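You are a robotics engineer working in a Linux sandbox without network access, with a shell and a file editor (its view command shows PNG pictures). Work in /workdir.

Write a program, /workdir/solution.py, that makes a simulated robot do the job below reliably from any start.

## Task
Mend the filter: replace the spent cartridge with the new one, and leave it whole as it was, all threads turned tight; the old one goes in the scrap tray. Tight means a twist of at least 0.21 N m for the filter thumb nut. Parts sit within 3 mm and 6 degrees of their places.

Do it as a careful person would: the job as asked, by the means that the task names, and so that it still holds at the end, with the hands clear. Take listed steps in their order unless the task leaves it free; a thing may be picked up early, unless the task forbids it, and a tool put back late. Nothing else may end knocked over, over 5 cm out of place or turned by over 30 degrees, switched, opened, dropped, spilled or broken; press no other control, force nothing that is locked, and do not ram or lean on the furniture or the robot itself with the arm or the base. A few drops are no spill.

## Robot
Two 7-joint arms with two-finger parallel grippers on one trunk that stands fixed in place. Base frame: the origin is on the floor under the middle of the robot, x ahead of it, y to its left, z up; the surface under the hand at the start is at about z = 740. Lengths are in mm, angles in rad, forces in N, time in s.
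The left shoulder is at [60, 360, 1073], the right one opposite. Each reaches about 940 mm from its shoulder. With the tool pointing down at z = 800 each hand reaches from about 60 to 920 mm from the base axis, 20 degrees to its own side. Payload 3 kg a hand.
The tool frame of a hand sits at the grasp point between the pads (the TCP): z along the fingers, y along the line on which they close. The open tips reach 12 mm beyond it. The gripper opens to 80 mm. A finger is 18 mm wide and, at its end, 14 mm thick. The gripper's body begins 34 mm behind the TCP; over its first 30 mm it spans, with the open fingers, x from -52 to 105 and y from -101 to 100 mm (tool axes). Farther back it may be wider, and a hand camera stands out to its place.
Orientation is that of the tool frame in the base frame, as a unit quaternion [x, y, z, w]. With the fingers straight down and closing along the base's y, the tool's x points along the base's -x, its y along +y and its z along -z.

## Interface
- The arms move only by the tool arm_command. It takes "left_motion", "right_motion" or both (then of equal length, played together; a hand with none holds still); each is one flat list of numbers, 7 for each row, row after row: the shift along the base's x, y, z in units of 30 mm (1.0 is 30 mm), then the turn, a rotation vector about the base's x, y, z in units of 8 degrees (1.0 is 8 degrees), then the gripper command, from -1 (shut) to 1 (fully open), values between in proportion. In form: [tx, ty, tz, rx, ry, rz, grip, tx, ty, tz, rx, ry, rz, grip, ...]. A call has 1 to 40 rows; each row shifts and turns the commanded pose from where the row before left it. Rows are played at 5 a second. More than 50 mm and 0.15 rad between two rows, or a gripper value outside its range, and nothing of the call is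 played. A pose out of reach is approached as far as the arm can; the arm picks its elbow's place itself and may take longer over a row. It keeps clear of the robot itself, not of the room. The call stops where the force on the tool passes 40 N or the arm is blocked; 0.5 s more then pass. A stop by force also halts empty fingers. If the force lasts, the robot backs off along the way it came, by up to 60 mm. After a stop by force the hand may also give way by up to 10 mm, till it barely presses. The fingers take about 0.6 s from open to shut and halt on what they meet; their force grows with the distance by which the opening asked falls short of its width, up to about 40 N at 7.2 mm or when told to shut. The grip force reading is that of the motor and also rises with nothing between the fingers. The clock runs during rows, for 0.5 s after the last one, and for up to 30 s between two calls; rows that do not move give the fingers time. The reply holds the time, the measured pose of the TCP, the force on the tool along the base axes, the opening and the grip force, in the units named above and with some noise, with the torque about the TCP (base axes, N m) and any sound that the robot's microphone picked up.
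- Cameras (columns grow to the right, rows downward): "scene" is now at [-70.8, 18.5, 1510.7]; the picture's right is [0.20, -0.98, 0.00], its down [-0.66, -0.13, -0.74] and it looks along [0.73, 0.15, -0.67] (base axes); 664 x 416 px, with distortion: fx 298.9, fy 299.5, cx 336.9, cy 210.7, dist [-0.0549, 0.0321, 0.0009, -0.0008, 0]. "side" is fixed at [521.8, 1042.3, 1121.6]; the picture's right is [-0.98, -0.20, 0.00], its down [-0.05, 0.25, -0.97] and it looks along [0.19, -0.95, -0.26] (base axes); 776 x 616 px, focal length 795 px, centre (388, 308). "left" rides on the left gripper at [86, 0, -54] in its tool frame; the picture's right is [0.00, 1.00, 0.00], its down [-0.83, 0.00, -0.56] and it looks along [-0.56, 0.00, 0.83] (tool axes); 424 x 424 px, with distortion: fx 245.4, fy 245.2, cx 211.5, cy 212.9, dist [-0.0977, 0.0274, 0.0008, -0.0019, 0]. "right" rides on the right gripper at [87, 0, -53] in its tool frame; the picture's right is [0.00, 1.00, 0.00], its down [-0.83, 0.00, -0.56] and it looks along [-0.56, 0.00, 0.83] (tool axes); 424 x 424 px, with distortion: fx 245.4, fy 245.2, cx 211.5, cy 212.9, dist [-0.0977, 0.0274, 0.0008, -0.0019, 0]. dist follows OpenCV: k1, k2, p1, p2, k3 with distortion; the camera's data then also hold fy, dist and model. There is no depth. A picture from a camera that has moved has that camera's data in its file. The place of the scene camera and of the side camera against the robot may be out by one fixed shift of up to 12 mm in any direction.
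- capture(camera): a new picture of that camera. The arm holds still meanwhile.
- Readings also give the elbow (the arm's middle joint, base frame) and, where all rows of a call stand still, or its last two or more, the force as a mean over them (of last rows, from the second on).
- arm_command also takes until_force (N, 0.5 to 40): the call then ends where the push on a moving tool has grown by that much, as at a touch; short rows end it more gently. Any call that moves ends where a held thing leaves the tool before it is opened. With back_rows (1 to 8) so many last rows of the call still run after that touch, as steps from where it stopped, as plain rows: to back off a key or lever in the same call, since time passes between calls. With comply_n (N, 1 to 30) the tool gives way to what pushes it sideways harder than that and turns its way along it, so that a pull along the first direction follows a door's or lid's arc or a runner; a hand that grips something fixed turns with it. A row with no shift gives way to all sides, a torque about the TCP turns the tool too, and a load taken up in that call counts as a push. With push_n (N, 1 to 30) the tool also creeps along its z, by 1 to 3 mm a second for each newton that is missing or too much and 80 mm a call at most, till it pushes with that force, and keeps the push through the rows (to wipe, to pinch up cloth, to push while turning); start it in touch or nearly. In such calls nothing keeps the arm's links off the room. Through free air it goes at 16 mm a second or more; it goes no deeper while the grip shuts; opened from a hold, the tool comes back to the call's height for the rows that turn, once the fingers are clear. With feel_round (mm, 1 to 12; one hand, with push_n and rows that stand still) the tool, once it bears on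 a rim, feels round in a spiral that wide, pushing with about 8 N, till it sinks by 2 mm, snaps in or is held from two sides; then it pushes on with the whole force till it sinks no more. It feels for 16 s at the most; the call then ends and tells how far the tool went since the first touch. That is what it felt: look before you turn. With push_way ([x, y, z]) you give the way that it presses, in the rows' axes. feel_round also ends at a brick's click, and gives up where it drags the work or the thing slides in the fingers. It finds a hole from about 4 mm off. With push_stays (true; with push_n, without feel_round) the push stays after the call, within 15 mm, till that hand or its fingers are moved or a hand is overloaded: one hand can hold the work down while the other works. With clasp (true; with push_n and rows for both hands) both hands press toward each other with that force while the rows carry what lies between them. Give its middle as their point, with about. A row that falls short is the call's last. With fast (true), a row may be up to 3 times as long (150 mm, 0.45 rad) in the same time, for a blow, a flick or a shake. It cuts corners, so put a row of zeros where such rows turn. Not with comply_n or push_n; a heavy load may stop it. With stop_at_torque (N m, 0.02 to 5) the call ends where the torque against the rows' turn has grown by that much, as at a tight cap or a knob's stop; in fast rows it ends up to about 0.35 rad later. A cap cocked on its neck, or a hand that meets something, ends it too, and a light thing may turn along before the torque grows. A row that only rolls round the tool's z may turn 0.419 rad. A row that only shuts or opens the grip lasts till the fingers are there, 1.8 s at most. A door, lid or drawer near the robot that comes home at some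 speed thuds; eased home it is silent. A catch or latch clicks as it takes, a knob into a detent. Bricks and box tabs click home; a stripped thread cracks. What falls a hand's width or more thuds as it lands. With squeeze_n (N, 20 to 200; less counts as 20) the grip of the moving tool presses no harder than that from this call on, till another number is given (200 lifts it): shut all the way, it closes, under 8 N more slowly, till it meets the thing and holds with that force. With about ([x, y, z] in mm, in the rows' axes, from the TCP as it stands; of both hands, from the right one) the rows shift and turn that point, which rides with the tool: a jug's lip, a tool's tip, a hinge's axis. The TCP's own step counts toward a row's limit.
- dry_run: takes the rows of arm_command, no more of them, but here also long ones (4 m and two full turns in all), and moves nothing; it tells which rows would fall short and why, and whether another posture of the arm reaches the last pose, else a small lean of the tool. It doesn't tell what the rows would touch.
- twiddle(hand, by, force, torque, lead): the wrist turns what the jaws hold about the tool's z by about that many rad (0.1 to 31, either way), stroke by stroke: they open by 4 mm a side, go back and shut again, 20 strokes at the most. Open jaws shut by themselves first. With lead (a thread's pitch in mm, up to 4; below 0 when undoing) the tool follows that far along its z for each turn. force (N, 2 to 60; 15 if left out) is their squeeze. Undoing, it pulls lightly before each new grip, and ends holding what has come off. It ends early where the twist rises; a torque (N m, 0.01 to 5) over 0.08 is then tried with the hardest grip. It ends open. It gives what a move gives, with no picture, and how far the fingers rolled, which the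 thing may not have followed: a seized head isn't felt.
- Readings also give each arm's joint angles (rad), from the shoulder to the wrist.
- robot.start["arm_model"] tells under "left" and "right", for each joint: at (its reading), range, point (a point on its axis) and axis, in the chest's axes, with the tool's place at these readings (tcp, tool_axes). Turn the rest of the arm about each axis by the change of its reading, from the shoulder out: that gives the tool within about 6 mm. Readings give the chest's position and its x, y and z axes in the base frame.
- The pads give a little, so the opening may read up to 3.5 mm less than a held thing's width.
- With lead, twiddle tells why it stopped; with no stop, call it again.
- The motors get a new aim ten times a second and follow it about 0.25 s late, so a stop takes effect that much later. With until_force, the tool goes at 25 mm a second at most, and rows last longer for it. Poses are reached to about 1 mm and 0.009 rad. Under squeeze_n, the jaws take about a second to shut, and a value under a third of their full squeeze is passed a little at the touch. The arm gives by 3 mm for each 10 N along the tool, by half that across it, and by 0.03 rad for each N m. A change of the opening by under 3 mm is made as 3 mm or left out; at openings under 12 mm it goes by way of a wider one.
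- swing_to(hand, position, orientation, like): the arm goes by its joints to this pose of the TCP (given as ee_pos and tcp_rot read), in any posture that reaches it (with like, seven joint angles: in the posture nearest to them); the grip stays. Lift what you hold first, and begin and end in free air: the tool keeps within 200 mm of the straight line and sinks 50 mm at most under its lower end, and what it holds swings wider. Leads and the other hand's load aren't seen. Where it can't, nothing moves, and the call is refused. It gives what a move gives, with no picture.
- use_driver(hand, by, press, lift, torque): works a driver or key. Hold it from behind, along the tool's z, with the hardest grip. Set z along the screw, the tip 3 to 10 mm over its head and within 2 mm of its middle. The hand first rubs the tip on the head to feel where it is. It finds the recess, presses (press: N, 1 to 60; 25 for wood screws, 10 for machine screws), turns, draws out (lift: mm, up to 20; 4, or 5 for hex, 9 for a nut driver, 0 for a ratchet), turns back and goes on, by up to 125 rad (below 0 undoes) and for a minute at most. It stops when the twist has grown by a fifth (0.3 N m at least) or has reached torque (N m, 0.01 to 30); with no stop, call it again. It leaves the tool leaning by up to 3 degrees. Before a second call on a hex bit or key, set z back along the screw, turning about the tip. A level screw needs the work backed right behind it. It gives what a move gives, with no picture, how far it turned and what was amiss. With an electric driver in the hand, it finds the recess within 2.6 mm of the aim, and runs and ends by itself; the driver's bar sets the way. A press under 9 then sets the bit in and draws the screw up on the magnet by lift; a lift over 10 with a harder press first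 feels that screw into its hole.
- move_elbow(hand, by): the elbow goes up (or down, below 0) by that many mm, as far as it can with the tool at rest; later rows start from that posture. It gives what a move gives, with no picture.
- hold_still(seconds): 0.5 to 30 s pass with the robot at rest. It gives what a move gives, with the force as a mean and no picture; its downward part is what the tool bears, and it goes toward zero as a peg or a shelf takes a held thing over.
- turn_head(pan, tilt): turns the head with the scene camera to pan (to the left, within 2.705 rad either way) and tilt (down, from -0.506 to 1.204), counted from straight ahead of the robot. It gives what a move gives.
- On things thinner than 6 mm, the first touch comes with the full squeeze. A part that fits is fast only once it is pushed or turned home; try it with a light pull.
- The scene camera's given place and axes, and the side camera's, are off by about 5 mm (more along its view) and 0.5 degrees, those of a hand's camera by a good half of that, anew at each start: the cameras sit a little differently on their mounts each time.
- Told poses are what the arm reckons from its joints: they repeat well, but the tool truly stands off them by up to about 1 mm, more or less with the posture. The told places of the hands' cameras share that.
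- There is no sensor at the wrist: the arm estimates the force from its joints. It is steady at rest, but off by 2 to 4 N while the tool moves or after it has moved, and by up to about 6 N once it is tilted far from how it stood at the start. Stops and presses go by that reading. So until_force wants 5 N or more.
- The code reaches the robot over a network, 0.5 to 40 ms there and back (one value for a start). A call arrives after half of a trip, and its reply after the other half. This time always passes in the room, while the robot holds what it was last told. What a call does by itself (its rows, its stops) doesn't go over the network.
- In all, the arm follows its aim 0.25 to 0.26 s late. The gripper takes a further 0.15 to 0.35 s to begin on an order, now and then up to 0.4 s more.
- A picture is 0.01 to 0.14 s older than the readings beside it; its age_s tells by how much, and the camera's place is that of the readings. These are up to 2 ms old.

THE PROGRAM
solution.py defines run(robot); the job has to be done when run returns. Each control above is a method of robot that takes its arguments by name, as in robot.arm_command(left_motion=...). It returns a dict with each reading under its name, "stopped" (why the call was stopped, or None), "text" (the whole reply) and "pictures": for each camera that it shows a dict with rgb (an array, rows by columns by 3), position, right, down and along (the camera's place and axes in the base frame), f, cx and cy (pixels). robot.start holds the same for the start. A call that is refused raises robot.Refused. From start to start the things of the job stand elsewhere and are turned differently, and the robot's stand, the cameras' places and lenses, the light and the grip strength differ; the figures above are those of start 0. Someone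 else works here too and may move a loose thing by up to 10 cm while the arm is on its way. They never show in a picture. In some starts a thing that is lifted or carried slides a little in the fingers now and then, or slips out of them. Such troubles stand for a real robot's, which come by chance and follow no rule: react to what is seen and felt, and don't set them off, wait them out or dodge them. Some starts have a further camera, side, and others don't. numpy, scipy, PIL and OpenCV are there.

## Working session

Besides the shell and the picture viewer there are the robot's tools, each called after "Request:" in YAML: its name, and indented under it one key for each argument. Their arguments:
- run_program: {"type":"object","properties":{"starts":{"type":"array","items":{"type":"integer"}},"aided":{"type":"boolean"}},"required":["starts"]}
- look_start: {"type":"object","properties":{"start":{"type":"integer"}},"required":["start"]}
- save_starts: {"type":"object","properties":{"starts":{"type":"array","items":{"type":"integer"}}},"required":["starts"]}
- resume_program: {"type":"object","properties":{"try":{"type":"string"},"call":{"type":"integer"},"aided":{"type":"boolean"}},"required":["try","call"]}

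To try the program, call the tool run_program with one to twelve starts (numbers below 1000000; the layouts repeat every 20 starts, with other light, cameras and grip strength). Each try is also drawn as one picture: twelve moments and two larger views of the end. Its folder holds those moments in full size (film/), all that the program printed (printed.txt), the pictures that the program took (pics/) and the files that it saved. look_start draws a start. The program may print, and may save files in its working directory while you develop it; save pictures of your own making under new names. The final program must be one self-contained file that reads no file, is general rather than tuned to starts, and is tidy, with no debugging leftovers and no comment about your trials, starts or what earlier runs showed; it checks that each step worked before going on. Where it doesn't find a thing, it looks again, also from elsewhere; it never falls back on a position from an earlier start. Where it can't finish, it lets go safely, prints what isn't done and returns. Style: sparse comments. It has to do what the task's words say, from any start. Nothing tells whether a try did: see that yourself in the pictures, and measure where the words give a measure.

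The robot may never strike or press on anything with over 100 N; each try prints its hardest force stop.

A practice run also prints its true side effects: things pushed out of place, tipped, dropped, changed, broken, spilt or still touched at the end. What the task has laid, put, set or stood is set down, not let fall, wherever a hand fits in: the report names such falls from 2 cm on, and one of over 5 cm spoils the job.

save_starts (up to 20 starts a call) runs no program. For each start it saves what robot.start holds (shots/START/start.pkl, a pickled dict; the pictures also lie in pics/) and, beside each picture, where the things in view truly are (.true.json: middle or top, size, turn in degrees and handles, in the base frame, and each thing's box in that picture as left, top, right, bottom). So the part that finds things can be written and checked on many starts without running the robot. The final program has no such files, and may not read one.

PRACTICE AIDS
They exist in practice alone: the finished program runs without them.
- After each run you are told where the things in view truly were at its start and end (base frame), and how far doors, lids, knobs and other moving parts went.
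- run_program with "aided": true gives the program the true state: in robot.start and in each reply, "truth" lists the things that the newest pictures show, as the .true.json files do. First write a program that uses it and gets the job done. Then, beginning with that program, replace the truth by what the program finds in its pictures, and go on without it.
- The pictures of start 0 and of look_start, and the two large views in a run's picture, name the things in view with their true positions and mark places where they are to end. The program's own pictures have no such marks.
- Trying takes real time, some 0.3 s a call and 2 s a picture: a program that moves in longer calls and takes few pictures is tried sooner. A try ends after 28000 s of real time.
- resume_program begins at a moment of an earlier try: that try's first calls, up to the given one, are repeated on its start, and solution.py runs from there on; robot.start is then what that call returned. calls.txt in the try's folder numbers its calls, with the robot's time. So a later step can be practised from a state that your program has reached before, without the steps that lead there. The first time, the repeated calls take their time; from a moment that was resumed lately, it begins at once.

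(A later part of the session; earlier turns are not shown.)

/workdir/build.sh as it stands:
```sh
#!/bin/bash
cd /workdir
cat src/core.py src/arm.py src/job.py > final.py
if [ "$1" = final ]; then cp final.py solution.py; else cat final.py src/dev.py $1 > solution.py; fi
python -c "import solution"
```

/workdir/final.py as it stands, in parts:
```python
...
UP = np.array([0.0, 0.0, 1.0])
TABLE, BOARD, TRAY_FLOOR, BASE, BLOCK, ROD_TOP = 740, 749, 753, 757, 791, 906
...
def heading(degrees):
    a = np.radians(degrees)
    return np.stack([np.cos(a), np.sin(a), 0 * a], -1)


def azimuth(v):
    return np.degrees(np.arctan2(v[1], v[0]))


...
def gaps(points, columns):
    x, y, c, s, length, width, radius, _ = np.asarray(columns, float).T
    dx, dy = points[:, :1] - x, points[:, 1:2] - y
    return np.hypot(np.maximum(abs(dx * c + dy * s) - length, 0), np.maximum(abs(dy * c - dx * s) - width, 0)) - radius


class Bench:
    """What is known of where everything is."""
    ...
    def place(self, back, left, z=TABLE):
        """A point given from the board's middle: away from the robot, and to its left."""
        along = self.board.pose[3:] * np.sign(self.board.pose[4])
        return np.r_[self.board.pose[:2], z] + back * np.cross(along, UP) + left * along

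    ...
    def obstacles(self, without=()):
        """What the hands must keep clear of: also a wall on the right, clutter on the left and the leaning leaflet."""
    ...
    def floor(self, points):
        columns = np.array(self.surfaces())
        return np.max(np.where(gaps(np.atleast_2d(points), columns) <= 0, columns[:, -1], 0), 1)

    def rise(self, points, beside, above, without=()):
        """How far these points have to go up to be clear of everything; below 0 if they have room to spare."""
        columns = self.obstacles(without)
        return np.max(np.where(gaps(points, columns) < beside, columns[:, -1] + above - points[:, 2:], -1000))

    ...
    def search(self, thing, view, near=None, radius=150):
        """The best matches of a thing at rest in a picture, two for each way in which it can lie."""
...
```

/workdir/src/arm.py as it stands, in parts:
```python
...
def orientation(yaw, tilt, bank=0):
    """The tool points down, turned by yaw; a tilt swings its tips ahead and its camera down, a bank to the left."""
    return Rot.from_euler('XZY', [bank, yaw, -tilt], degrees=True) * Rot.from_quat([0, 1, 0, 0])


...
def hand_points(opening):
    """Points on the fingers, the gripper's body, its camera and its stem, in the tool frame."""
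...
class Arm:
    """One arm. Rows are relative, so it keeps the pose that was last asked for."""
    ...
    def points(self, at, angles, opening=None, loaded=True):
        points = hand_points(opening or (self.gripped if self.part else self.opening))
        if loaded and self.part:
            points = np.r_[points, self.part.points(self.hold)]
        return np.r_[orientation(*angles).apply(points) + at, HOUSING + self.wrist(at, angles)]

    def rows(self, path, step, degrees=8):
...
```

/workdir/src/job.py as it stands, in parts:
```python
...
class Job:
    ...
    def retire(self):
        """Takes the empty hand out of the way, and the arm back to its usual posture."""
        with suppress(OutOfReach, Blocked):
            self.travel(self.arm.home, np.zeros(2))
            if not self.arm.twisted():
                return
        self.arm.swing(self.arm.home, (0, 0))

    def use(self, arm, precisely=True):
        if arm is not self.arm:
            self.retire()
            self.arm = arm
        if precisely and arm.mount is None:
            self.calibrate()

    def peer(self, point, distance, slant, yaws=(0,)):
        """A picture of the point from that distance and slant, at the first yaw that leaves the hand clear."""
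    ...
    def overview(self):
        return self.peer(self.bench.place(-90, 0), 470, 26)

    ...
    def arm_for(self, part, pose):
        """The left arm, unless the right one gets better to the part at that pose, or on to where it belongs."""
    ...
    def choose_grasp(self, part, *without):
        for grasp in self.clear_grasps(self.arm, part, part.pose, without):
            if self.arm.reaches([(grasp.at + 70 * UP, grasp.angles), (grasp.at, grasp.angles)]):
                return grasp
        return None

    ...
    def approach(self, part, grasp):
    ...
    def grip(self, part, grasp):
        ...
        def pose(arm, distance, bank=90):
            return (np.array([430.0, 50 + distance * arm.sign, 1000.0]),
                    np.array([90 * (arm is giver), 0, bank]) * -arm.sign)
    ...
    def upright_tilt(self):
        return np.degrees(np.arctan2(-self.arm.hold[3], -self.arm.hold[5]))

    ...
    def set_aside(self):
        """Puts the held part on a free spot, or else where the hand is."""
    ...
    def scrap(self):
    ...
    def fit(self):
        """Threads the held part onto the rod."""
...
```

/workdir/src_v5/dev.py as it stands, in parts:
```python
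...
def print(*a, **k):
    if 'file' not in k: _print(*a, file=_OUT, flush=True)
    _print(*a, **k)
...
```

```bash
cd /workdir && nproc && cat > t91.py <<'EOF'
"""Kinematic stress test: true clearance of hand and load to everything else along all rows."""
import sys, pickle, numpy as np, importlib
M = importlib.import_module(sys.argv[1]); globals().update({k: v for k, v in vars(M).items() if not k.startswith('__')})
np.set_printoptions(precision=1, suppress=True, linewidth=200)
class Done(Exception): pass
class Fake:
    class Refused(Exception): pass
    def __init__(s):
        s.at = dict(left=np.array([330., 340, 1150]), right=np.array([330., -340, 1150])); s.q = {h: orientation(0, 0) for h in s.at}
        s.w = dict(left=80., right=80.); s.yaw = dict(left=0., right=0.); s.job = None; s.start = s.reply(); s.worst = {}
    def reply(s, stopped=None):
        r = dict(stopped=stopped, text='')
        for h, sg in (('left', 1), ('right', -1)):
            y = azimuth(s.q[h].as_matrix()[:, 1]) - 90; s.yaw[h] += (y - s.yaw[h] + 180) % 360 - 180
            j7 = np.radians(sg * (s.yaw[h] - azimuth(s.at[h][:2] - [60, 360 * sg])))
            r.update({h + '_ee_pos': s.at[h].copy(), h + '_tcp_rot': s.q[h].as_quat(), h + '_elbow': [60, 360 * sg, 1400], h + '_gripper_width': s.w[h], h + '_joint angles': [0] * 6 + [j7]})
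        return r
    def dry_run(s, **k): return dict(text='every row is in reach')
    def move_elbow(s, **k): return s.reply()
    def arm_command(s, **k):
        h = 'left' if 'left_motion' in k else 'right'; rows = np.reshape(k[h + '_motion'], (-1, 7)); arm = s.job.arm; b = s.job.bench
        fr = sys._getframe(1); names = []
        while fr: names.append(fr.f_code.co_name); fr = fr.f_back
        tag = '/'.join(n for n in names[::-1] if n in ('peer', 'approach', 'set_down', 'scrap', 'fit', 'let_go', 'travel', 'lower', 'retire', 'ease_out', 'slide_out', 'lift'))
        for r in rows:
            for _ in range(2):
                s.at[h] += 15 * r[:3]; s.q[h] = Rot.from_rotvec(4 * r[3:6], degrees=True) * s.q[h]; s.reply()
                want = (r[6] + 1) * 40; s.w[h] = max(want, s.hold) if s.hold and want < 2 else want
                pts = hand_points(s.w[h])
                if arm.part: pts = np.r_[pts, arm.part.points(arm.hold)]
                pts = s.q[h].apply(pts) + s.at[h]
                if arm.part and 'until_force' in k and r[2] < 0:
                    load = s.q[h].apply(arm.part.points(arm.hold)) + s.at[h]
                    if np.min(load[:, 2] - b.floor(load)) <= 0.3: return s.reply('as was asked')
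                for p in b.parts:
                    if p.pose is None or p is s.target or p is arm.part: continue
                    d = pts - p.pose[:3]; z = d @ p.pose[3:]; rr = np.linalg.norm(d - z[:, None] * p.pose[3:], axis=1)
                    dist = np.hypot(np.maximum(rr - p.radius, 0), np.maximum(abs(z) - p.height / 2, 0)).min()
                    s.worst[tag, p.name] = min(s.worst.get((tag, p.name), 99), dist)
                if 'travel' in tag and 'lift' not in tag:
                    cols = b.obstacles(b.parts); dist = np.hypot(np.maximum(gaps(pts, cols), 0), np.maximum(pts[:, 2:] - cols[:, -1], 0)).min()
                    s.worst[tag, 'fixed'] = min(s.worst.get((tag, 'fixed'), 99), dist)
        return s.reply()
Job.confirm = lambda *a: None; Arm.look = lambda *a, **k: None; Bench.track = lambda *a: True; Job.check_hold = lambda j: None
def stop(*a): raise Done
Job.thread = stop; Job.turn_over = stop; Job.make_room = stop; Arm.swing = stop
def trial(seed):
    rng = np.random.default_rng(seed); f = Fake(); job = f.job = Job(f); b = job.bench; b.stack = []; f.hold = 0; f.target = None
    for a in job.arms: a.mount = np.zeros(6)
    yaw = 90 + rng.uniform(-5, 5); b.board.pose = np.r_[rng.uniform(630, 730), rng.uniform(-60, 110), TABLE, heading(yaw)]
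    b.head.pose = np.r_[b.place(rng.uniform(-10, 30), rng.uniform(-30, 30), BOARD), heading(yaw + rng.uniform(-20, 20))]
    b.tray.pose = np.r_[b.place(-40, 200, BOARD), heading(yaw)]
    part = b.parts[rng.integers(5)]
    for p in sorted(b.parts, key=lambda p: p is part):
        while True:
            h, ways = p.stances[rng.integers(len(p.stances)) if p is part or rng.random() < .25 else 0]
            at = b.place(rng.uniform(-280, 60), rng.uniform(-300, 300)); pose = np.r_[at[:2], b.floor(at)[0] + h, ways[rng.integers(len(ways))]]
            pts = p.points(pose)
            if np.ptp(b.floor(pts)) == 0 and b.rise(pts + UP, 2, 0) < 0 and b.floor(at)[0] <= TRAY_FLOOR: p.pose = pose; break
    try:
        job.use(job.arm_for(part, part.pose)); job.peer(part.pose, 150 + part.height, 16); job.peer(part.pose, 112 + .8 * part.height, 44, [0, 30, -30, 60, -60])
        g = job.choose_grasp(part)
        if g is None: return {}
        f.target = part; job.approach(part, g); f.hold = g.width; job.grip(part, g)
        if abs(job.upright_tilt()) > 174: return f.worst
        if part is b.spent: job.scrap()
        elif abs(job.upright_tilt() - part.tilt) < 3 and rng.random() < .5: job.fit()
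        else: job.set_aside()
        f.target = None; f.hold = 0; job.overview(); job.retire()
    except (Done, Setback) as e: pass
    return f.worst
if __name__ == '__main__':
    from multiprocessing import Pool
    seeds = range(int(sys.argv[2]))
    with Pool() as pool: res = pool.map(trial, seeds, 4)
    out = {}
    for seed, w in zip(seeds, res):
        for (tag, name), d in w.items(): out.setdefault(tag, []).append((round(float(d), 1), seed, name))
    for tag, v in sorted(out.items()): print(tag, len(v), sorted(v)[:5])
EOF
export OMP_NUM_THREADS=1 OPENBLAS_NUM_THREADS=1; time python t91.py final_v5 240; time python t91.py final 240
```

```text
2
 896 [(1.6, 22, 'thumb nut'), (1.6, 45, 'thumb nut'), (2.0, 41, 'pressure plate'), (2.0, 63, 'pressure plate'), (2.0, 66, 'new cartridge')]
approach/lower 896 [(1.6, 45, 'thumb nut'), (2.0, 41, 'pressure plate'), (2.0, 63, 'pressure plate'), (2.0, 66, 'new cartridge'), (2.0, 86, 'spent cartridge')]
approach/travel 1120 [(13.1, 3, 'bowl'), (13.2, 0, 'spent cartridge'), (13.7, 166, 'fixed'), (14.1, 55, 'bowl'), (14.1, 72, 'new cartridge')]
approach/travel/lift 168 [(11.9, 153, 'bowl'), (13.4, 227, 'bowl'), (18.0, 201, 'spent cartridge'), (19.7, 107, 'bowl'), (20.8, 179, 'bowl')]
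fit 96 [(99.0, 8, 'bowl'), (99.0, 8, 'new cartridge'), (99.0, 8, 'spent cartridge'), (99.0, 8, 'thumb nut'), (99.0, 12, 'bowl')]
fit/set_down/let_go 4 [(64.4, 116, 'spent cartridge'), (99.0, 116, 'new cartridge'), (99.0, 116, 'pressure plate'), (99.0, 116, 'thumb nut')]
fit/set_down/let_go/lift 4 [(68.7, 116, 'spent cartridge'), (99.0, 116, 'new cartridge'), (99.0, 116, 'pressure plate'), (99.0, 116, 'thumb nut')]
fit/set_down/lower 4 [(65.0, 116, 'spent cartridge'), (99.0, 116, 'new cartridge'), (99.0, 116, 'pressure plate'), (99.0, 116, 'thumb nut')]
fit/set_down/lower/lift 4 [(65.8, 116, 'spent cartridge'), (99.0, 116, 'new cartridge'), (99.0, 116, 'pressure plate'), (99.0, 116, 'thumb nut')]
fit/set_down/travel 5 [(19.0, 116, 'fixed'), (90.3, 116, 'spent cartridge'), (99.0, 116, 'new cartridge'), (99.0, 116, 'pressure plate'), (99.0, 116, 'thumb nut')]
fit/set_down/travel/lift 4 [(99.0, 116, 'new cartridge'), (99.0, 116, 'pressure plate'), (99.0, 116, 'spent cartridge'), (99.0, 116, 'thumb nut')]
fit/travel 120 [(7.0, 212, 'bowl'), (10.9, 189, 'fixed'), (12.7, 95, 'bowl'), (15.0, 109, 'bowl'), (17.3, 8, 'bowl')]
fit/travel/lift 96 [(1.5, 212, 'spent cartridge'), (2.9, 109, 'bowl'), (4.3, 132, 'spent cartridge'), (5.0, 95, 'bowl'), (6.3, 17, 'bowl')]
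peer/travel 1344 [(8.6, 136, 'fixed'), (10.0, 112, 'fixed'), (11.6, 216, 'fixed'), (11.9, 11, 'bowl'), (13.0, 31, 'fixed')]
peer/travel/lift 810 [(20.2, 1, 'bowl'), (20.2, 78, 'bowl'), (20.2, 102, 'bowl'), (20.2, 138, 'bowl'), (20.2, 158, 'bowl')]
retire/travel 1086 [(99.0, 0, 'bowl'), (99.0, 0, 'fixed'), (99.0, 0, 'new cartridge'), (99.0, 0, 'pressure plate'), (99.0, 0, 'spent cartridge')]
scrap/set_down/let_go 192 [(0.0, 3, 'new cartridge'), (6.5, 50, 'new cartridge'), (17.8, 27, 'bowl'), (20.0, 101, 'bowl'), (20.1, 46, 'thumb nut')]
scrap/set_down/let_go/lift 192 [(3.5, 3, 'new cartridge'), (10.6, 50, 'new cartridge'), (17.8, 27, 'bowl'), (21.1, 101, 'bowl'), (22.7, 185, 'new cartridge')]
scrap/set_down/lower 192 [(0.0, 3, 'new cartridge'), (6.7, 46, 'thumb nut'), (6.8, 50, 'new cartridge'), (10.0, 235, 'thumb nut'), (17.8, 27, 'bowl')]
scrap/set_down/lower/lift 192 [(0.8, 3, 'new cartridge'), (6.7, 46, 'thumb nut'), (7.2, 50, 'new cartridge'), (10.0, 235, 'thumb nut'), (17.8, 27, 'bowl')]
scrap/set_down/travel 240 [(17.6, 27, 'bowl'), (18.9, 94, 'fixed'), (19.0, 48, 'bowl'), (19.0, 48, 'fixed'), (19.0, 48, 'pressure plate')]
scrap/set_down/travel/lift 16 [(10.7, 209, 'new cartridge'), (18.8, 48, 'bowl'), (46.5, 48, 'new cartridge'), (70.7, 209, 'pressure plate'), (99.0, 48, 'pressure plate')]
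scrap/travel 220 [(0.0, 46, 'fixed'), (2.9, 61, 'fixed'), (4.8, 53, 'bowl'), (5.5, 135, 'new cartridge'), (9.2, 66, 'new cartridge')]
scrap/travel/lift 176 [(0.2, 88, 'thumb nut'), (4.4, 61, 'bowl'), (4.5, 177, 'new cartridge'), (6.7, 153, 'bowl'), (7.0, 135, 'new cartridge')]
set_down/let_go 484 [(2.8, 123, 'new cartridge'), (2.9, 164, 'thumb nut'), (4.0, 37, 'spent cartridge'), (5.3, 22, 'new cartridge'), (7.4, 71, 'spent cartridge')]
set_down/let_go/lift 484 [(5.2, 123, 'new cartridge'), (6.3, 37, 'spent cartridge'), (7.4, 71, 'spent cartridge'), (7.7, 44, 'spent cartridge'), (7.7, 164, 'thumb nut')]
set_down/lower 484 [(3.0, 123, 'new cartridge'), (3.6, 164, 'thumb nut'), (4.4, 37, 'spent cartridge'), (5.5, 22, 'new cartridge'), (7.4, 71, 'spent cartridge')]
set_down/lower/lift 484 [(3.5, 123, 'new cartridge'), (4.5, 164, 'thumb nut'), (4.7, 37, 'spent cartridge'), (5.9, 22, 'new cartridge'), (7.4, 71, 'spent cartridge')]
set_down/travel 605 [(0.0, 107, 'bowl'), (1.5, 236, 'spent cartridge'), (2.2, 22, 'new cartridge'), (3.0, 11, 'bowl'), (4.1, 62, 'spent cartridge')]
set_down/travel/lift 484 [(0.0, 117, 'spent cartridge'), (2.4, 229, 'pressure plate'), (2.9, 98, 'spent cartridge'), (3.1, 0, 'spent cartridge'), (4.0, 197, 'bowl')]
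 896 [(1.6, 22, 'thumb nut'), (1.6, 45, 'thumb nut'), (2.0, 41, 'pressure plate'), (2.0, 63, 'pressure plate'), (2.0, 66, 'new cartridge')]
approach/lower 896 [(1.6, 45, 'thumb nut'), (2.0, 41, 'pressure plate'), (2.0, 63, 'pressure plate'), (2.0, 66, 'new cartridge'), (2.0, 86, 'spent cartridge')]
approach/travel 1120 [(13.1, 3, 'bowl'), (13.7, 166, 'fixed'), (14.1, 72, 'new cartridge'), (14.1, 227, 'bowl'), (15.1, 150, 'new cartridge')]
approach/travel/lift 164 [(11.9, 153, 'bowl'), (13.4, 227, 'bowl'), (18.0, 201, 'spent cartridge'), (19.7, 107, 'bowl'), (20.8, 179, 'bowl')]
fit 96 [(99.0, 8, 'bowl'), (99.0, 8, 'new cartridge'), (99.0, 8, 'spent cartridge'), (99.0, 8, 'thumb nut'), (99.0, 12, 'bowl')]
fit/set_down/let_go 4 [(64.4, 116, 'spent cartridge'), (99.0, 116, 'new cartridge'), (99.0, 116, 'pressure plate'), (99.0, 116, 'thumb nut')]
fit/set_down/let_go/lift 4 [(68.7, 116, 'spent cartridge'), (99.0, 116, 'new cartridge'), (99.0, 116, 'pressure plate'), (99.0, 116, 'thumb nut')]
fit/set_down/lower 4 [(65.0, 116, 'spent cartridge'), (99.0, 116, 'new cartridge'), (99.0, 116, 'pressure plate'), (99.0, 116, 'thumb nut')]
fit/set_down/lower/lift 4 [(65.8, 116, 'spent cartridge'), (99.0, 116, 'new cartridge'), (99.0, 116, 'pressure plate'), (99.0, 116, 'thumb nut')]
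fit/set_down/travel 5 [(19.0, 116, 'fixed'), (90.3, 116, 'spent cartridge'), (99.0, 116, 'new cartridge'), (99.0, 116, 'pressure plate'), (99.0, 116, 'thumb nut')]
fit/set_down/travel/lift 4 [(99.0, 116, 'new cartridge'), (99.0, 116, 'pressure plate'), (99.0, 116, 'spent cartridge'), (99.0, 116, 'thumb nut')]
fit/travel 120 [(12.7, 95, 'bowl'), (19.0, 8, 'fixed'), (19.0, 25, 'fixed'), (19.0, 47, 'fixed'), (19.0, 67, 'fixed')]
fit/travel/lift 96 [(1.5, 212, 'spent cartridge'), (2.9, 109, 'bowl'), (4.3, 132, 'spent cartridge'), (5.0, 95, 'bowl'), (6.1, 17, 'bowl')]
peer/travel 1344 [(11.6, 216, 'fixed'), (13.3, 153, 'bowl'), (13.4, 227, 'bowl'), (14.9, 31, 'fixed'), (15.9, 104, 'fixed')]
peer/travel/lift 810 [(20.2, 1, 'bowl'), (20.2, 78, 'bowl'), (20.2, 102, 'bowl'), (20.2, 138, 'bowl'), (20.2, 158, 'bowl')]
retire/travel 1086 [(99.0, 0, 'bowl'), (99.0, 0, 'fixed'), (99.0, 0, 'new cartridge'), (99.0, 0, 'pressure plate'), (99.0, 0, 'spent cartridge')]
scrap/set_down/let_go 192 [(0.0, 3, 'new cartridge'), (6.5, 50, 'new cartridge'), (17.8, 27, 'bowl'), (20.0, 101, 'bowl'), (20.1, 46, 'thumb nut')]
scrap/set_down/let_go/lift 192 [(3.5, 3, 'new cartridge'), (10.6, 50, 'new cartridge'), (17.8, 27, 'bowl'), (21.1, 101, 'bowl'), (22.7, 185, 'new cartridge')]
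scrap/set_down/lower 192 [(0.0, 3, 'new cartridge'), (6.7, 46, 'thumb nut'), (6.8, 50, 'new cartridge'), (10.0, 235, 'thumb nut'), (17.8, 27, 'bowl')]
scrap/set_down/lower/lift 192 [(0.8, 3, 'new cartridge'), (6.7, 46, 'thumb nut'), (7.2, 50, 'new cartridge'), (10.0, 235, 'thumb nut'), (17.8, 27, 'bowl')]
scrap/set_down/travel 240 [(17.6, 27, 'bowl'), (18.9, 94, 'fixed'), (19.0, 48, 'fixed'), (19.0, 48, 'pressure plate'), (19.0, 209, 'fixed')]
scrap/set_down/travel/lift 16 [(10.7, 209, 'new cartridge'), (18.8, 48, 'bowl'), (46.5, 48, 'new cartridge'), (70.7, 209, 'pressure plate'), (99.0, 48, 'pressure plate')]
scrap/travel 220 [(14.6, 211, 'fixed'), (16.9, 150, 'fixed'), (18.0, 40, 'fixed'), (18.2, 235, 'fixed'), (18.6, 88, 'thumb nut')]
scrap/travel/lift 176 [(0.2, 88, 'thumb nut'), (4.4, 61, 'bowl'), (4.5, 177, 'new cartridge'), (6.7, 153, 'bowl'), (7.9, 3, 'bowl')]
set_down/let_go 484 [(2.8, 123, 'new cartridge'), (2.9, 164, 'thumb nut'), (4.0, 37, 'spent cartridge'), (5.3, 22, 'new cartridge'), (7.4, 71, 'spent cartridge')]
set_down/let_go/lift 484 [(5.2, 123, 'new cartridge'), (6.3, 37, 'spent cartridge'), (7.4, 71, 'spent cartridge'), (7.7, 44, 'spent cartridge'), (7.7, 164, 'thumb nut')]
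set_down/lower 484 [(3.0, 123, 'new cartridge'), (3.6, 164, 'thumb nut'), (4.4, 37, 'spent cartridge'), (5.5, 22, 'new cartridge'), (7.4, 71, 'spent cartridge')]
set_down/lower/lift 484 [(3.5, 123, 'new cartridge'), (4.5, 164, 'thumb nut'), (4.7, 37, 'spent cartridge'), (5.9, 22, 'new cartridge'), (7.4, 71, 'spent cartridge')]
set_down/travel 605 [(14.9, 159, 'fixed'), (15.5, 104, 'fixed'), (15.6, 0, 'fixed'), (15.6, 216, 'fixed'), (16.3, 33, 'fixed')]
set_down/travel/lift 484 [(0.0, 117, 'spent cartridge'), (2.4, 229, 'pressure plate'), (2.9, 98, 'spent cartridge'), (3.1, 0, 'spent cartridge'), (4.0, 197, 'bowl')]
real	3m16.562s
user	5m44.775s
sys	0m34.655s

real	2m48.663s
user	4m57.905s
sys	0m29.703s
```

```bash
cd /workdir && ./build.sh final && cp final.py final_v6.py && diff final_v5.py solution.py; awk 'length>120' solution.py
```

```text
750c750
<         points = hand_points(self.opening if opening is None else opening)
---
>         points = hand_points(opening or (self.gripped if self.part else self.opening))
936c936
<         need[1:], need[:-1] = np.maximum(need[1:], need[:-1]), np.maximum(need[:-1], need[1:])
---
>         need = np.max([need, np.r_[need[1:], 0], np.r_[0, need[:-1]]], 0)
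```

Request:
run_program:
  starts: [207,208,209,210,211,212,213,214,215,216,217,218]

```text
start 207: the program ran to its end; ended at 851 s after 321 calls; force stops 0; side effects: none; picture: runs/071_start207/film.png
truly, at the start (base frame, mm): filter head middle [615.0, -1.0, 828.0], turned -112.0 degrees; new cartridge middle [582.0, -140.0, 786.0], turned 137.0 degrees; pressure plate middle [615.0, -1.0, 874.0], turned -112.0 degrees; filter bowl middle [615.0, -1.0, 840.0], turned -112.0 degrees; filter thumb nut middle [615.0, -1.0, 896.0], turned -112.0 degrees; spent cartridge middle [615.0, -1.0, 828.0], turned -112.0 degrees; scrap top [618.0, 175.0, 753.0], turned -96.0 degrees; filter parts board middle [636.0, -29.0, 744.0], turned -96.0 degrees; scrap tray middle [618.0, 175.0, 764.0], turned -96.0 degrees
truly, at the end (base frame, mm): filter head middle [614.0, -1.0, 828.0], turned -113.0 degrees; new cartridge middle [615.0, -1.0, 828.0], turned 150.0 degrees; pressure plate middle [615.0, -1.0, 874.0], turned -109.0 degrees; filter bowl middle [614.0, -1.0, 840.0], turned -112.0 degrees; filter thumb nut middle [614.0, -1.0, 896.0], turned -104.0 degrees; spent cartridge middle [610.0, 176.0, 790.0], turned -114.0 degrees; scrap top [618.0, 175.0, 753.0], turned -96.0 degrees
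Setback: the pressure plate has moved
The filter has its new cartridge and is tight; the spent one is in the scrap tray.

start 208: the program ran to its end; ended at 804 s after 293 calls; force stops 0; side effects: none; picture: runs/071_start208/film.png
truly, at the start (base frame, mm): filter head middle [671.0, 48.0, 828.0], turned -96.0 degrees; new cartridge middle [648.0, -155.0, 786.0], turned 74.0 degrees; pressure plate middle [671.0, 48.0, 874.0], turned -96.0 degrees; filter bowl middle [671.0, 48.0, 840.0], turned -96.0 degrees; filter thumb nut middle [671.0, 48.0, 896.0], turned -96.0 degrees; spent cartridge middle [671.0, 48.0, 828.0], turned -96.0 degrees; scrap top [653.0, 232.0, 753.0], turned -93.0 degrees; scrap tray middle [653.0, 232.0, 764.0], turned -93.0 degrees; filter parts board middle [683.0, 30.0, 744.0], turned -93.0 degrees
truly, at the end (base frame, mm): filter head middle [671.0, 48.0, 828.0], turned -97.0 degrees; new cartridge middle [672.0, 49.0, 828.0], turned 88.0 degrees; pressure plate middle [672.0, 48.0, 874.0], turned -98.0 degrees; filter bowl middle [671.0, 48.0, 840.0], turned -97.0 degrees; filter thumb nut middle [671.0, 48.0, 896.0], turned -102.0 degrees; spent cartridge middle [640.0, 233.0, 790.0], turned -81.0 degrees; scrap top [653.0, 232.0, 753.0], turned -93.0 degrees
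The filter has its new cartridge and is tight; the spent one is in the scrap tray.

start 209: the program ran to its end; ended at 924 s after 392 calls; force stops 0; side effects: none; picture: runs/071_start209/film.png
truly, at the start (base frame, mm): filter head middle [676.0, -33.0, 828.0], turned -81.0 degrees; new cartridge middle [475.0, -125.0, 760.0], turned 104.0 degrees; pressure plate middle [676.0, -33.0, 874.0], turned -81.0 degrees; filter bowl middle [676.0, -33.0, 840.0], turned -81.0 degrees; filter thumb nut middle [676.0, -33.0, 896.0], turned -81.0 degrees; spent cartridge middle [676.0, -33.0, 828.0], turned -81.0 degrees; scrap top [592.0, 160.0, 753.0], turned -85.0 degrees; scrap tray middle [592.0, 160.0, 764.0], turned -85.0 degrees; filter parts board middle [649.0, -36.0, 744.0], turned -85.0 degrees
truly, at the end (base frame, mm): filter head middle [675.0, -33.0, 828.0], turned -81.0 degrees; new cartridge middle [676.0, -33.0, 828.0], turned 36.0 degrees; pressure plate middle [676.0, -33.0, 874.0], turned -81.0 degrees; filter bowl middle [675.0, -34.0, 840.0], turned -130.0 degrees; filter thumb nut middle [675.0, -33.0, 896.0], turned -64.0 degrees; spent cartridge middle [580.0, 162.0, 790.0], turned -79.0 degrees; scrap top [592.0, 160.0, 753.0], turned -85.0 degrees
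Setback: the new cartridge slipped out
The filter has its new cartridge and is tight; the spent one is in the scrap tray.

start 210: the program ran to its end; ended at 817 s after 304 calls; force stops 0; side effects: none; picture: runs/071_start210/film.png
truly, at the start (base frame, mm): filter head middle [674.0, 65.0, 828.0], turned -76.0 degrees; new cartridge middle [585.0, -197.0, 786.0], turned 77.0 degrees; pressure plate middle [674.0, 65.0, 874.0], turned -76.0 degrees; filter bowl middle [674.0, 65.0, 840.0], turned -76.0 degrees; filter thumb nut middle [674.0, 65.0, 896.0], turned -76.0 degrees; spent cartridge middle [674.0, 65.0, 828.0], turned -76.0 degrees; scrap top [665.0, 237.0, 753.0], turned -99.0 degrees; scrap tray middle [665.0, 237.0, 764.0], turned -99.0 degrees
truly, at the end (base frame, mm): filter head middle [671.0, 65.0, 828.0], turned -76.0 degrees; new cartridge middle [671.0, 65.0, 828.0], turned 92.0 degrees; pressure plate middle [671.0, 65.0, 874.0], turned -76.0 degrees; filter bowl middle [671.0, 64.0, 840.0], turned -77.0 degrees; filter thumb nut middle [671.0, 65.0, 896.0], turned -71.0 degrees; spent cartridge middle [653.0, 240.0, 790.0], turned -60.0 degrees; scrap top [662.0, 237.0, 753.0], turned -99.0 degrees
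The filter has its new cartridge and is tight; the spent one is in the scrap tray.

start 211: the program ran to its end; ended at 805 s after 297 calls; force stops 0; side effects: none; picture: runs/071_start211/film.png
truly, at the start (base frame, mm): filter head middle [723.0, 80.0, 828.0], turned -105.0 degrees; new cartridge middle [700.0, -97.0, 786.0], turned -58.0 degrees; pressure plate middle [723.0, 80.0, 874.0], turned -105.0 degrees; filter bowl middle [723.0, 80.0, 840.0], turned -105.0 degrees; filter thumb nut middle [723.0, 80.0, 896.0], turned -105.0 degrees; spent cartridge middle [723.0, 80.0, 828.0], turned -105.0 degrees; scrap top [700.0, 256.0, 753.0], turned -92.0 degrees; scrap tray middle [700.0, 256.0, 764.0], turned -92.0 degrees
truly, at the end (base frame, mm): filter head middle [723.0, 80.0, 828.0], turned -105.0 degrees; new cartridge middle [722.0, 80.0, 828.0], turned -58.0 degrees; pressure plate middle [723.0, 80.0, 874.0], turned -105.0 degrees; filter bowl middle [723.0, 80.0, 840.0], turned -104.0 degrees; filter thumb nut middle [723.0, 80.0, 896.0], turned -99.0 degrees; spent cartridge middle [673.0, 277.0, 790.0], turned -90.0 degrees; scrap top [700.0, 257.0, 753.0], turned -92.0 degrees
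The filter has its new cartridge and is tight; the spent one is in the scrap tray.

start 212: the program ran to its end; ended at 815 s after 309 calls; force stops 0; side effects: none; picture: runs/071_start212/film.png
truly, at the start (base frame, mm): filter head middle [655.0, -69.0, 828.0], turned -108.0 degrees; new cartridge middle [524.0, -135.0, 786.0], turned 43.0 degrees; pressure plate middle [655.0, -69.0, 874.0], turned -108.0 degrees; filter bowl middle [655.0, -69.0, 840.0], turned -108.0 degrees; filter thumb nut middle [655.0, -69.0, 896.0], turned -108.0 degrees; spent cartridge middle [655.0, -69.0, 828.0], turned -108.0 degrees; scrap top [607.0, 117.0, 753.0], turned -93.0 degrees; scrap tray middle [607.0, 117.0, 764.0], turned -93.0 degrees; water filter leaflet middle [902.0, 155.0, 873.0], turned -90.0 degrees
truly, at the end (base frame, mm): filter head middle [655.0, -69.0, 828.0], turned -108.0 degrees; new cartridge middle [655.0, -70.0, 828.0], turned 44.0 degrees; pressure plate middle [654.0, -68.0, 874.0], turned -108.0 degrees; filter bowl middle [654.0, -68.0, 840.0], turned -107.0 degrees; filter thumb nut middle [655.0, -69.0, 896.0], turned -82.0 degrees; spent cartridge middle [599.0, 120.0, 790.0], turned -93.0 degrees; scrap top [607.0, 118.0, 753.0], turned -93.0 degrees
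The filter has its new cartridge and is tight; the spent one is in the scrap tray.

start 213: the program ran to its end; ended at 828 s after 303 calls; force stops 0; side effects: none; picture: runs/071_start213/film.png
truly, at the start (base frame, mm): filter head middle [755.0, 89.0, 828.0], turned -96.0 degrees; new cartridge middle [706.0, -124.0, 786.0], turned -142.0 degrees; pressure plate middle [755.0, 89.0, 874.0], turned -96.0 degrees; filter bowl middle [755.0, 89.0, 840.0], turned -96.0 degrees; filter thumb nut middle [755.0, 89.0, 896.0], turned -96.0 degrees; spent cartridge middle [755.0, 89.0, 828.0], turned -96.0 degrees; scrap top [708.0, 285.0, 753.0], turned -92.0 degrees; scrap tray middle [708.0, 285.0, 764.0], turned -92.0 degrees
truly, at the end (base frame, mm): filter head middle [749.0, 87.0, 828.0], turned -97.0 degrees; new cartridge middle [750.0, 88.0, 828.0], turned -127.0 degrees; pressure plate middle [749.0, 87.0, 874.0], turned -101.0 degrees; filter bowl middle [750.0, 87.0, 840.0], turned -96.0 degrees; filter thumb nut middle [749.0, 87.0, 896.0], turned -97.0 degrees; spent cartridge middle [693.0, 284.0, 790.0], turned -82.0 degrees; scrap top [704.0, 284.0, 753.0], turned -92.0 degrees
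The filter has its new cartridge and is tight; the spent one is in the scrap tray.

start 214: the program ran to its end; ended at 831 s after 319 calls; force stops 0; side effects: none; picture: runs/071_start214/film.png
truly, at the start (base frame, mm): filter head middle [606.0, -15.0, 828.0], turned -82.0 degrees; new cartridge middle [601.0, -238.0, 786.0], turned -61.0 degrees; pressure plate middle [606.0, -15.0, 874.0], turned -82.0 degrees; filter bowl middle [606.0, -15.0, 840.0], turned -82.0 degrees; filter thumb nut middle [606.0, -15.0, 896.0], turned -82.0 degrees; spent cartridge middle [606.0, -15.0, 828.0], turned -82.0 degrees; scrap top [604.0, 203.0, 753.0], turned -90.0 degrees; scrap tray middle [604.0, 203.0, 764.0], turned -90.0 degrees
truly, at the end (base frame, mm): filter head middle [606.0, -15.0, 828.0], turned -82.0 degrees; new cartridge middle [607.0, -16.0, 828.0], turned -44.0 degrees; pressure plate middle [607.0, -15.0, 874.0], turned -81.0 degrees; filter bowl middle [607.0, -16.0, 840.0], turned -81.0 degrees; filter thumb nut middle [606.0, -15.0, 896.0], turned -60.0 degrees; spent cartridge middle [592.0, 207.0, 790.0], turned -81.0 degrees; scrap top [604.0, 203.0, 753.0], turned -90.0 degrees
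The filter has its new cartridge and is tight; the spent one is in the scrap tray.

start 215: the program ran to its end; ended at 885 s after 341 calls; force stops 0; side effects: none; picture: runs/071_start215/film.png
truly, at the start (base frame, mm): filter head middle [644.0, -29.0, 828.0], turned -78.0 degrees; new cartridge middle [625.0, -210.0, 786.0], turned -116.0 degrees; pressure plate middle [644.0, -29.0, 874.0], turned -78.0 degrees; filter bowl middle [644.0, -29.0, 840.0], turned -78.0 degrees; filter thumb nut middle [644.0, -29.0, 896.0], turned -78.0 degrees; spent cartridge middle [644.0, -29.0, 828.0], turned -78.0 degrees; scrap top [602.0, 153.0, 753.0], turned -91.0 degrees; scrap tray middle [602.0, 153.0, 764.0], turned -91.0 degrees
truly, at the end (base frame, mm): filter head middle [643.0, -29.0, 828.0], turned -78.0 degrees; new cartridge middle [644.0, -28.0, 828.0], turned -101.0 degrees; pressure plate middle [644.0, -29.0, 874.0], turned -77.0 degrees; filter bowl middle [644.0, -30.0, 840.0], turned -79.0 degrees; filter thumb nut middle [643.0, -29.0, 896.0], turned -81.0 degrees; spent cartridge middle [587.0, 154.0, 790.0], turned -71.0 degrees; scrap top [602.0, 153.0, 753.0], turned -91.0 degrees
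Setback: the bowl slipped out
Setback: the bowl has moved
The filter has its new cartridge and is tight; the spent one is in the scrap tray.

start 216: the program ran to its end; ended at 829 s after 312 calls; force stops 0; side effects: none; picture: runs/071_start216/film.png
truly, at the start (base frame, mm): filter head middle [690.0, -85.0, 828.0], turned -78.0 degrees; new cartridge middle [577.0, -273.0, 786.0], turned -99.0 degrees; pressure plate middle [690.0, -85.0, 874.0], turned -78.0 degrees; filter bowl middle [690.0, -85.0, 840.0], turned -78.0 degrees; filter thumb nut middle [690.0, -85.0, 896.0], turned -78.0 degrees; spent cartridge middle [690.0, -85.0, 828.0], turned -78.0 degrees; scrap top [639.0, 140.0, 753.0], turned -87.0 degrees; scrap tray middle [639.0, 140.0, 764.0], turned -87.0 degrees; filter parts board middle [689.0, -57.0, 744.0], turned -87.0 degrees
truly, at the end (base frame, mm): filter head middle [688.0, -86.0, 828.0], turned -79.0 degrees; new cartridge middle [687.0, -87.0, 828.0], turned -100.0 degrees; pressure plate middle [688.0, -87.0, 874.0], turned -79.0 degrees; filter bowl middle [687.0, -87.0, 840.0], turned -80.0 degrees; filter thumb nut middle [688.0, -86.0, 896.0], turned -63.0 degrees; spent cartridge middle [632.0, 143.0, 790.0], turned -63.0 degrees; scrap top [639.0, 140.0, 753.0], turned -87.0 degrees
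The filter has its new cartridge and is tight; the spent one is in the scrap tray.

start 217: the program ran to its end; ended at 829 s after 307 calls; force stops 0; side effects: none; picture: runs/071_start217/film.png
truly, at the start (base frame, mm): filter head middle [722.0, 124.0, 828.0], turned -92.0 degrees; new cartridge middle [557.0, -37.0, 786.0], turned 43.0 degrees; pressure plate middle [722.0, 124.0, 874.0], turned -92.0 degrees; filter bowl middle [722.0, 124.0, 840.0], turned -92.0 degrees; filter thumb nut middle [722.0, 124.0, 896.0], turned -92.0 degrees; spent cartridge middle [722.0, 124.0, 828.0], turned -92.0 degrees; scrap top [649.0, 312.0, 753.0], turned -93.0 degrees; scrap tray middle [649.0, 312.0, 764.0], turned -93.0 degrees
truly, at the end (base frame, mm): filter head middle [721.0, 124.0, 828.0], turned -91.0 degrees; new cartridge middle [722.0, 124.0, 828.0], turned 58.0 degrees; pressure plate middle [721.0, 124.0, 874.0], turned -92.0 degrees; filter bowl middle [721.0, 123.0, 840.0], turned -91.0 degrees; filter thumb nut middle [721.0, 124.0, 896.0], turned -96.0 degrees; spent cartridge middle [643.0, 309.0, 790.0], turned -76.0 degrees; scrap top [649.0, 312.0, 753.0], turned -93.0 degrees
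The filter has its new cartridge and is tight; the spent one is in the scrap tray.

start 218: the program ran to its end; ended at 828 s after 302 calls; force stops 0; side effects: none; picture: runs/071_start218/film.png
truly, at the start (base frame, mm): filter head middle [653.0, 4.0, 828.0], turned -88.0 degrees; new cartridge middle [599.0, -251.0, 786.0], turned 34.0 degrees; pressure plate middle [653.0, 4.0, 874.0], turned -88.0 degrees; filter bowl middle [653.0, 4.0, 840.0], turned -88.0 degrees; filter thumb nut middle [653.0, 4.0, 896.0], turned -88.0 degrees; spent cartridge middle [653.0, 4.0, 828.0], turned -88.0 degrees; scrap top [581.0, 176.0, 753.0], turned -84.0 degrees; scrap tray middle [581.0, 176.0, 764.0], turned -84.0 degrees; filter parts board middle [642.0, -18.0, 744.0], turned -84.0 degrees; water filter leaflet middle [919.0, 180.0, 873.0], turned -90.0 degrees
truly, at the end (base frame, mm): filter head middle [653.0, 4.0, 828.0], turned -89.0 degrees; new cartridge middle [654.0, 3.0, 828.0], turned 49.0 degrees; pressure plate middle [654.0, 4.0, 874.0], turned -88.0 degrees; filter bowl middle [654.0, 3.0, 840.0], turned -89.0 degrees; filter thumb nut middle [653.0, 4.0, 896.0], turned -77.0 degrees; spent cartridge middle [569.0, 175.0, 790.0], turned -89.0 degrees; scrap top [581.0, 176.0, 753.0], turned -84.0 degrees
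The filter has its new cartridge and is tight; the spent one is in the scrap tray.
```

View /workdir/runs/071_start209/film.png

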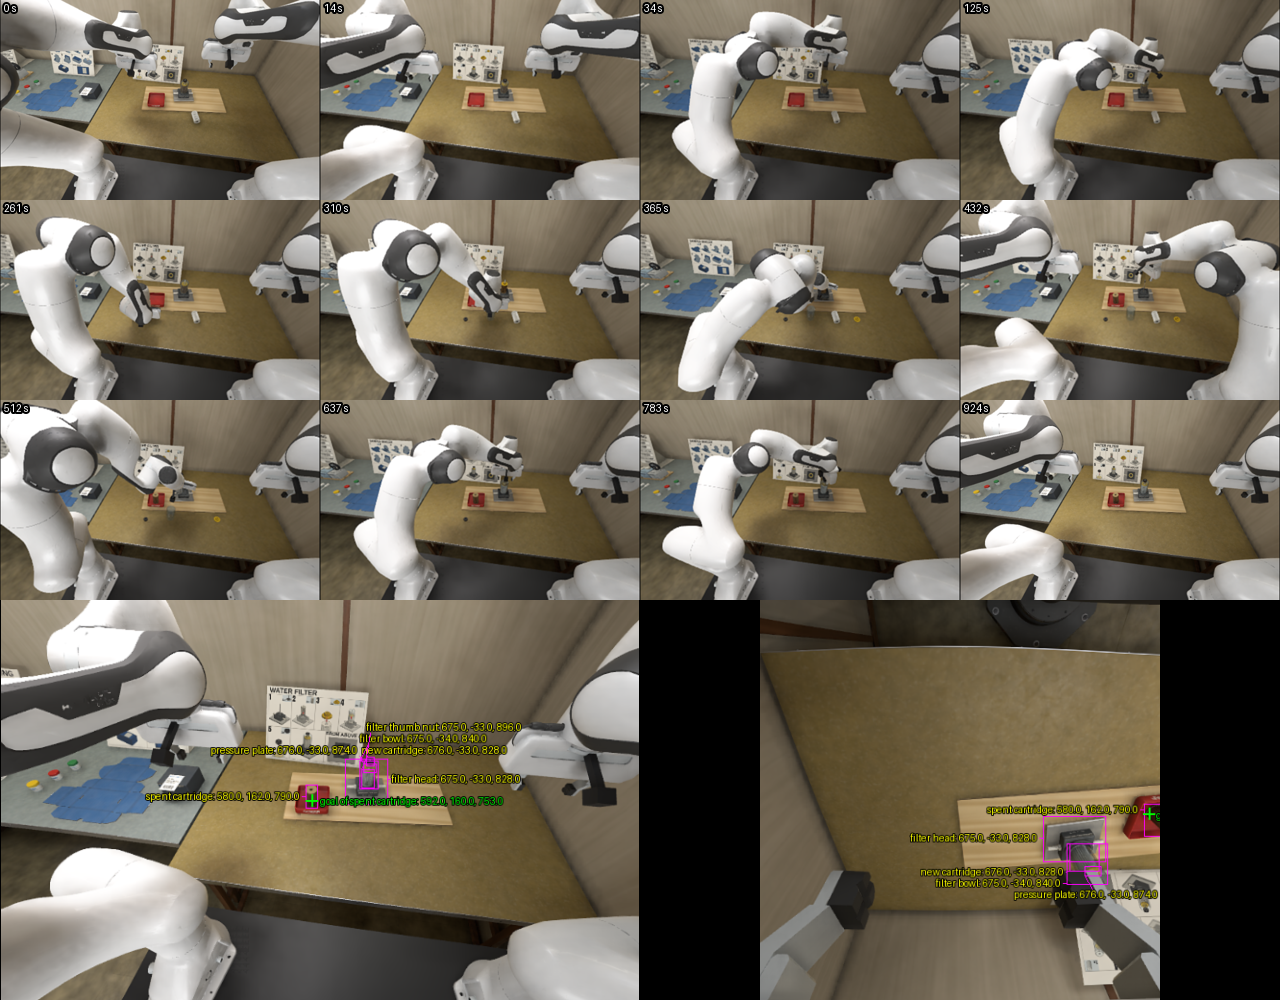

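```bash
cd /workdir && grep -il "crack" runs/*/dev.txt runs/*/printed.txt | head; grep -h "heard" runs/0[4-7]*/dev.txt | sed 's/.*heard/heard/' | sort | uniq -c | sort -rn | head; python - <<'EOF'
import glob,re,ast,numpy as np
pk=[];last=[]
for f in glob.glob('/workdir/runs/0[3-7]*/dev.txt'):
    for l in open(f):
        m=re.search(r'pull_tight (\w+) (\[.*\])',l)
        if m and m[1]=='True':
            v=ast.literal_eval(m[2]); idle=np.mean(v[1:8]); pk.append(max(v[8:])-idle); last.append(np.mean(v[-5:])-idle)
print(len(pk), np.percentile(pk,[0,5,50,95,100]).round(2), np.percentile(last,[0,5,50,95,100]).round(2))
EOF
```

```text
      9 heard: thud']
      1 heard: thud, thud, thud, thud']
      1 heard: thud, thud']
70 [0.35 0.36 0.53 0.71 0.75] [0.25 0.26 0.4  0.56 0.62]
```

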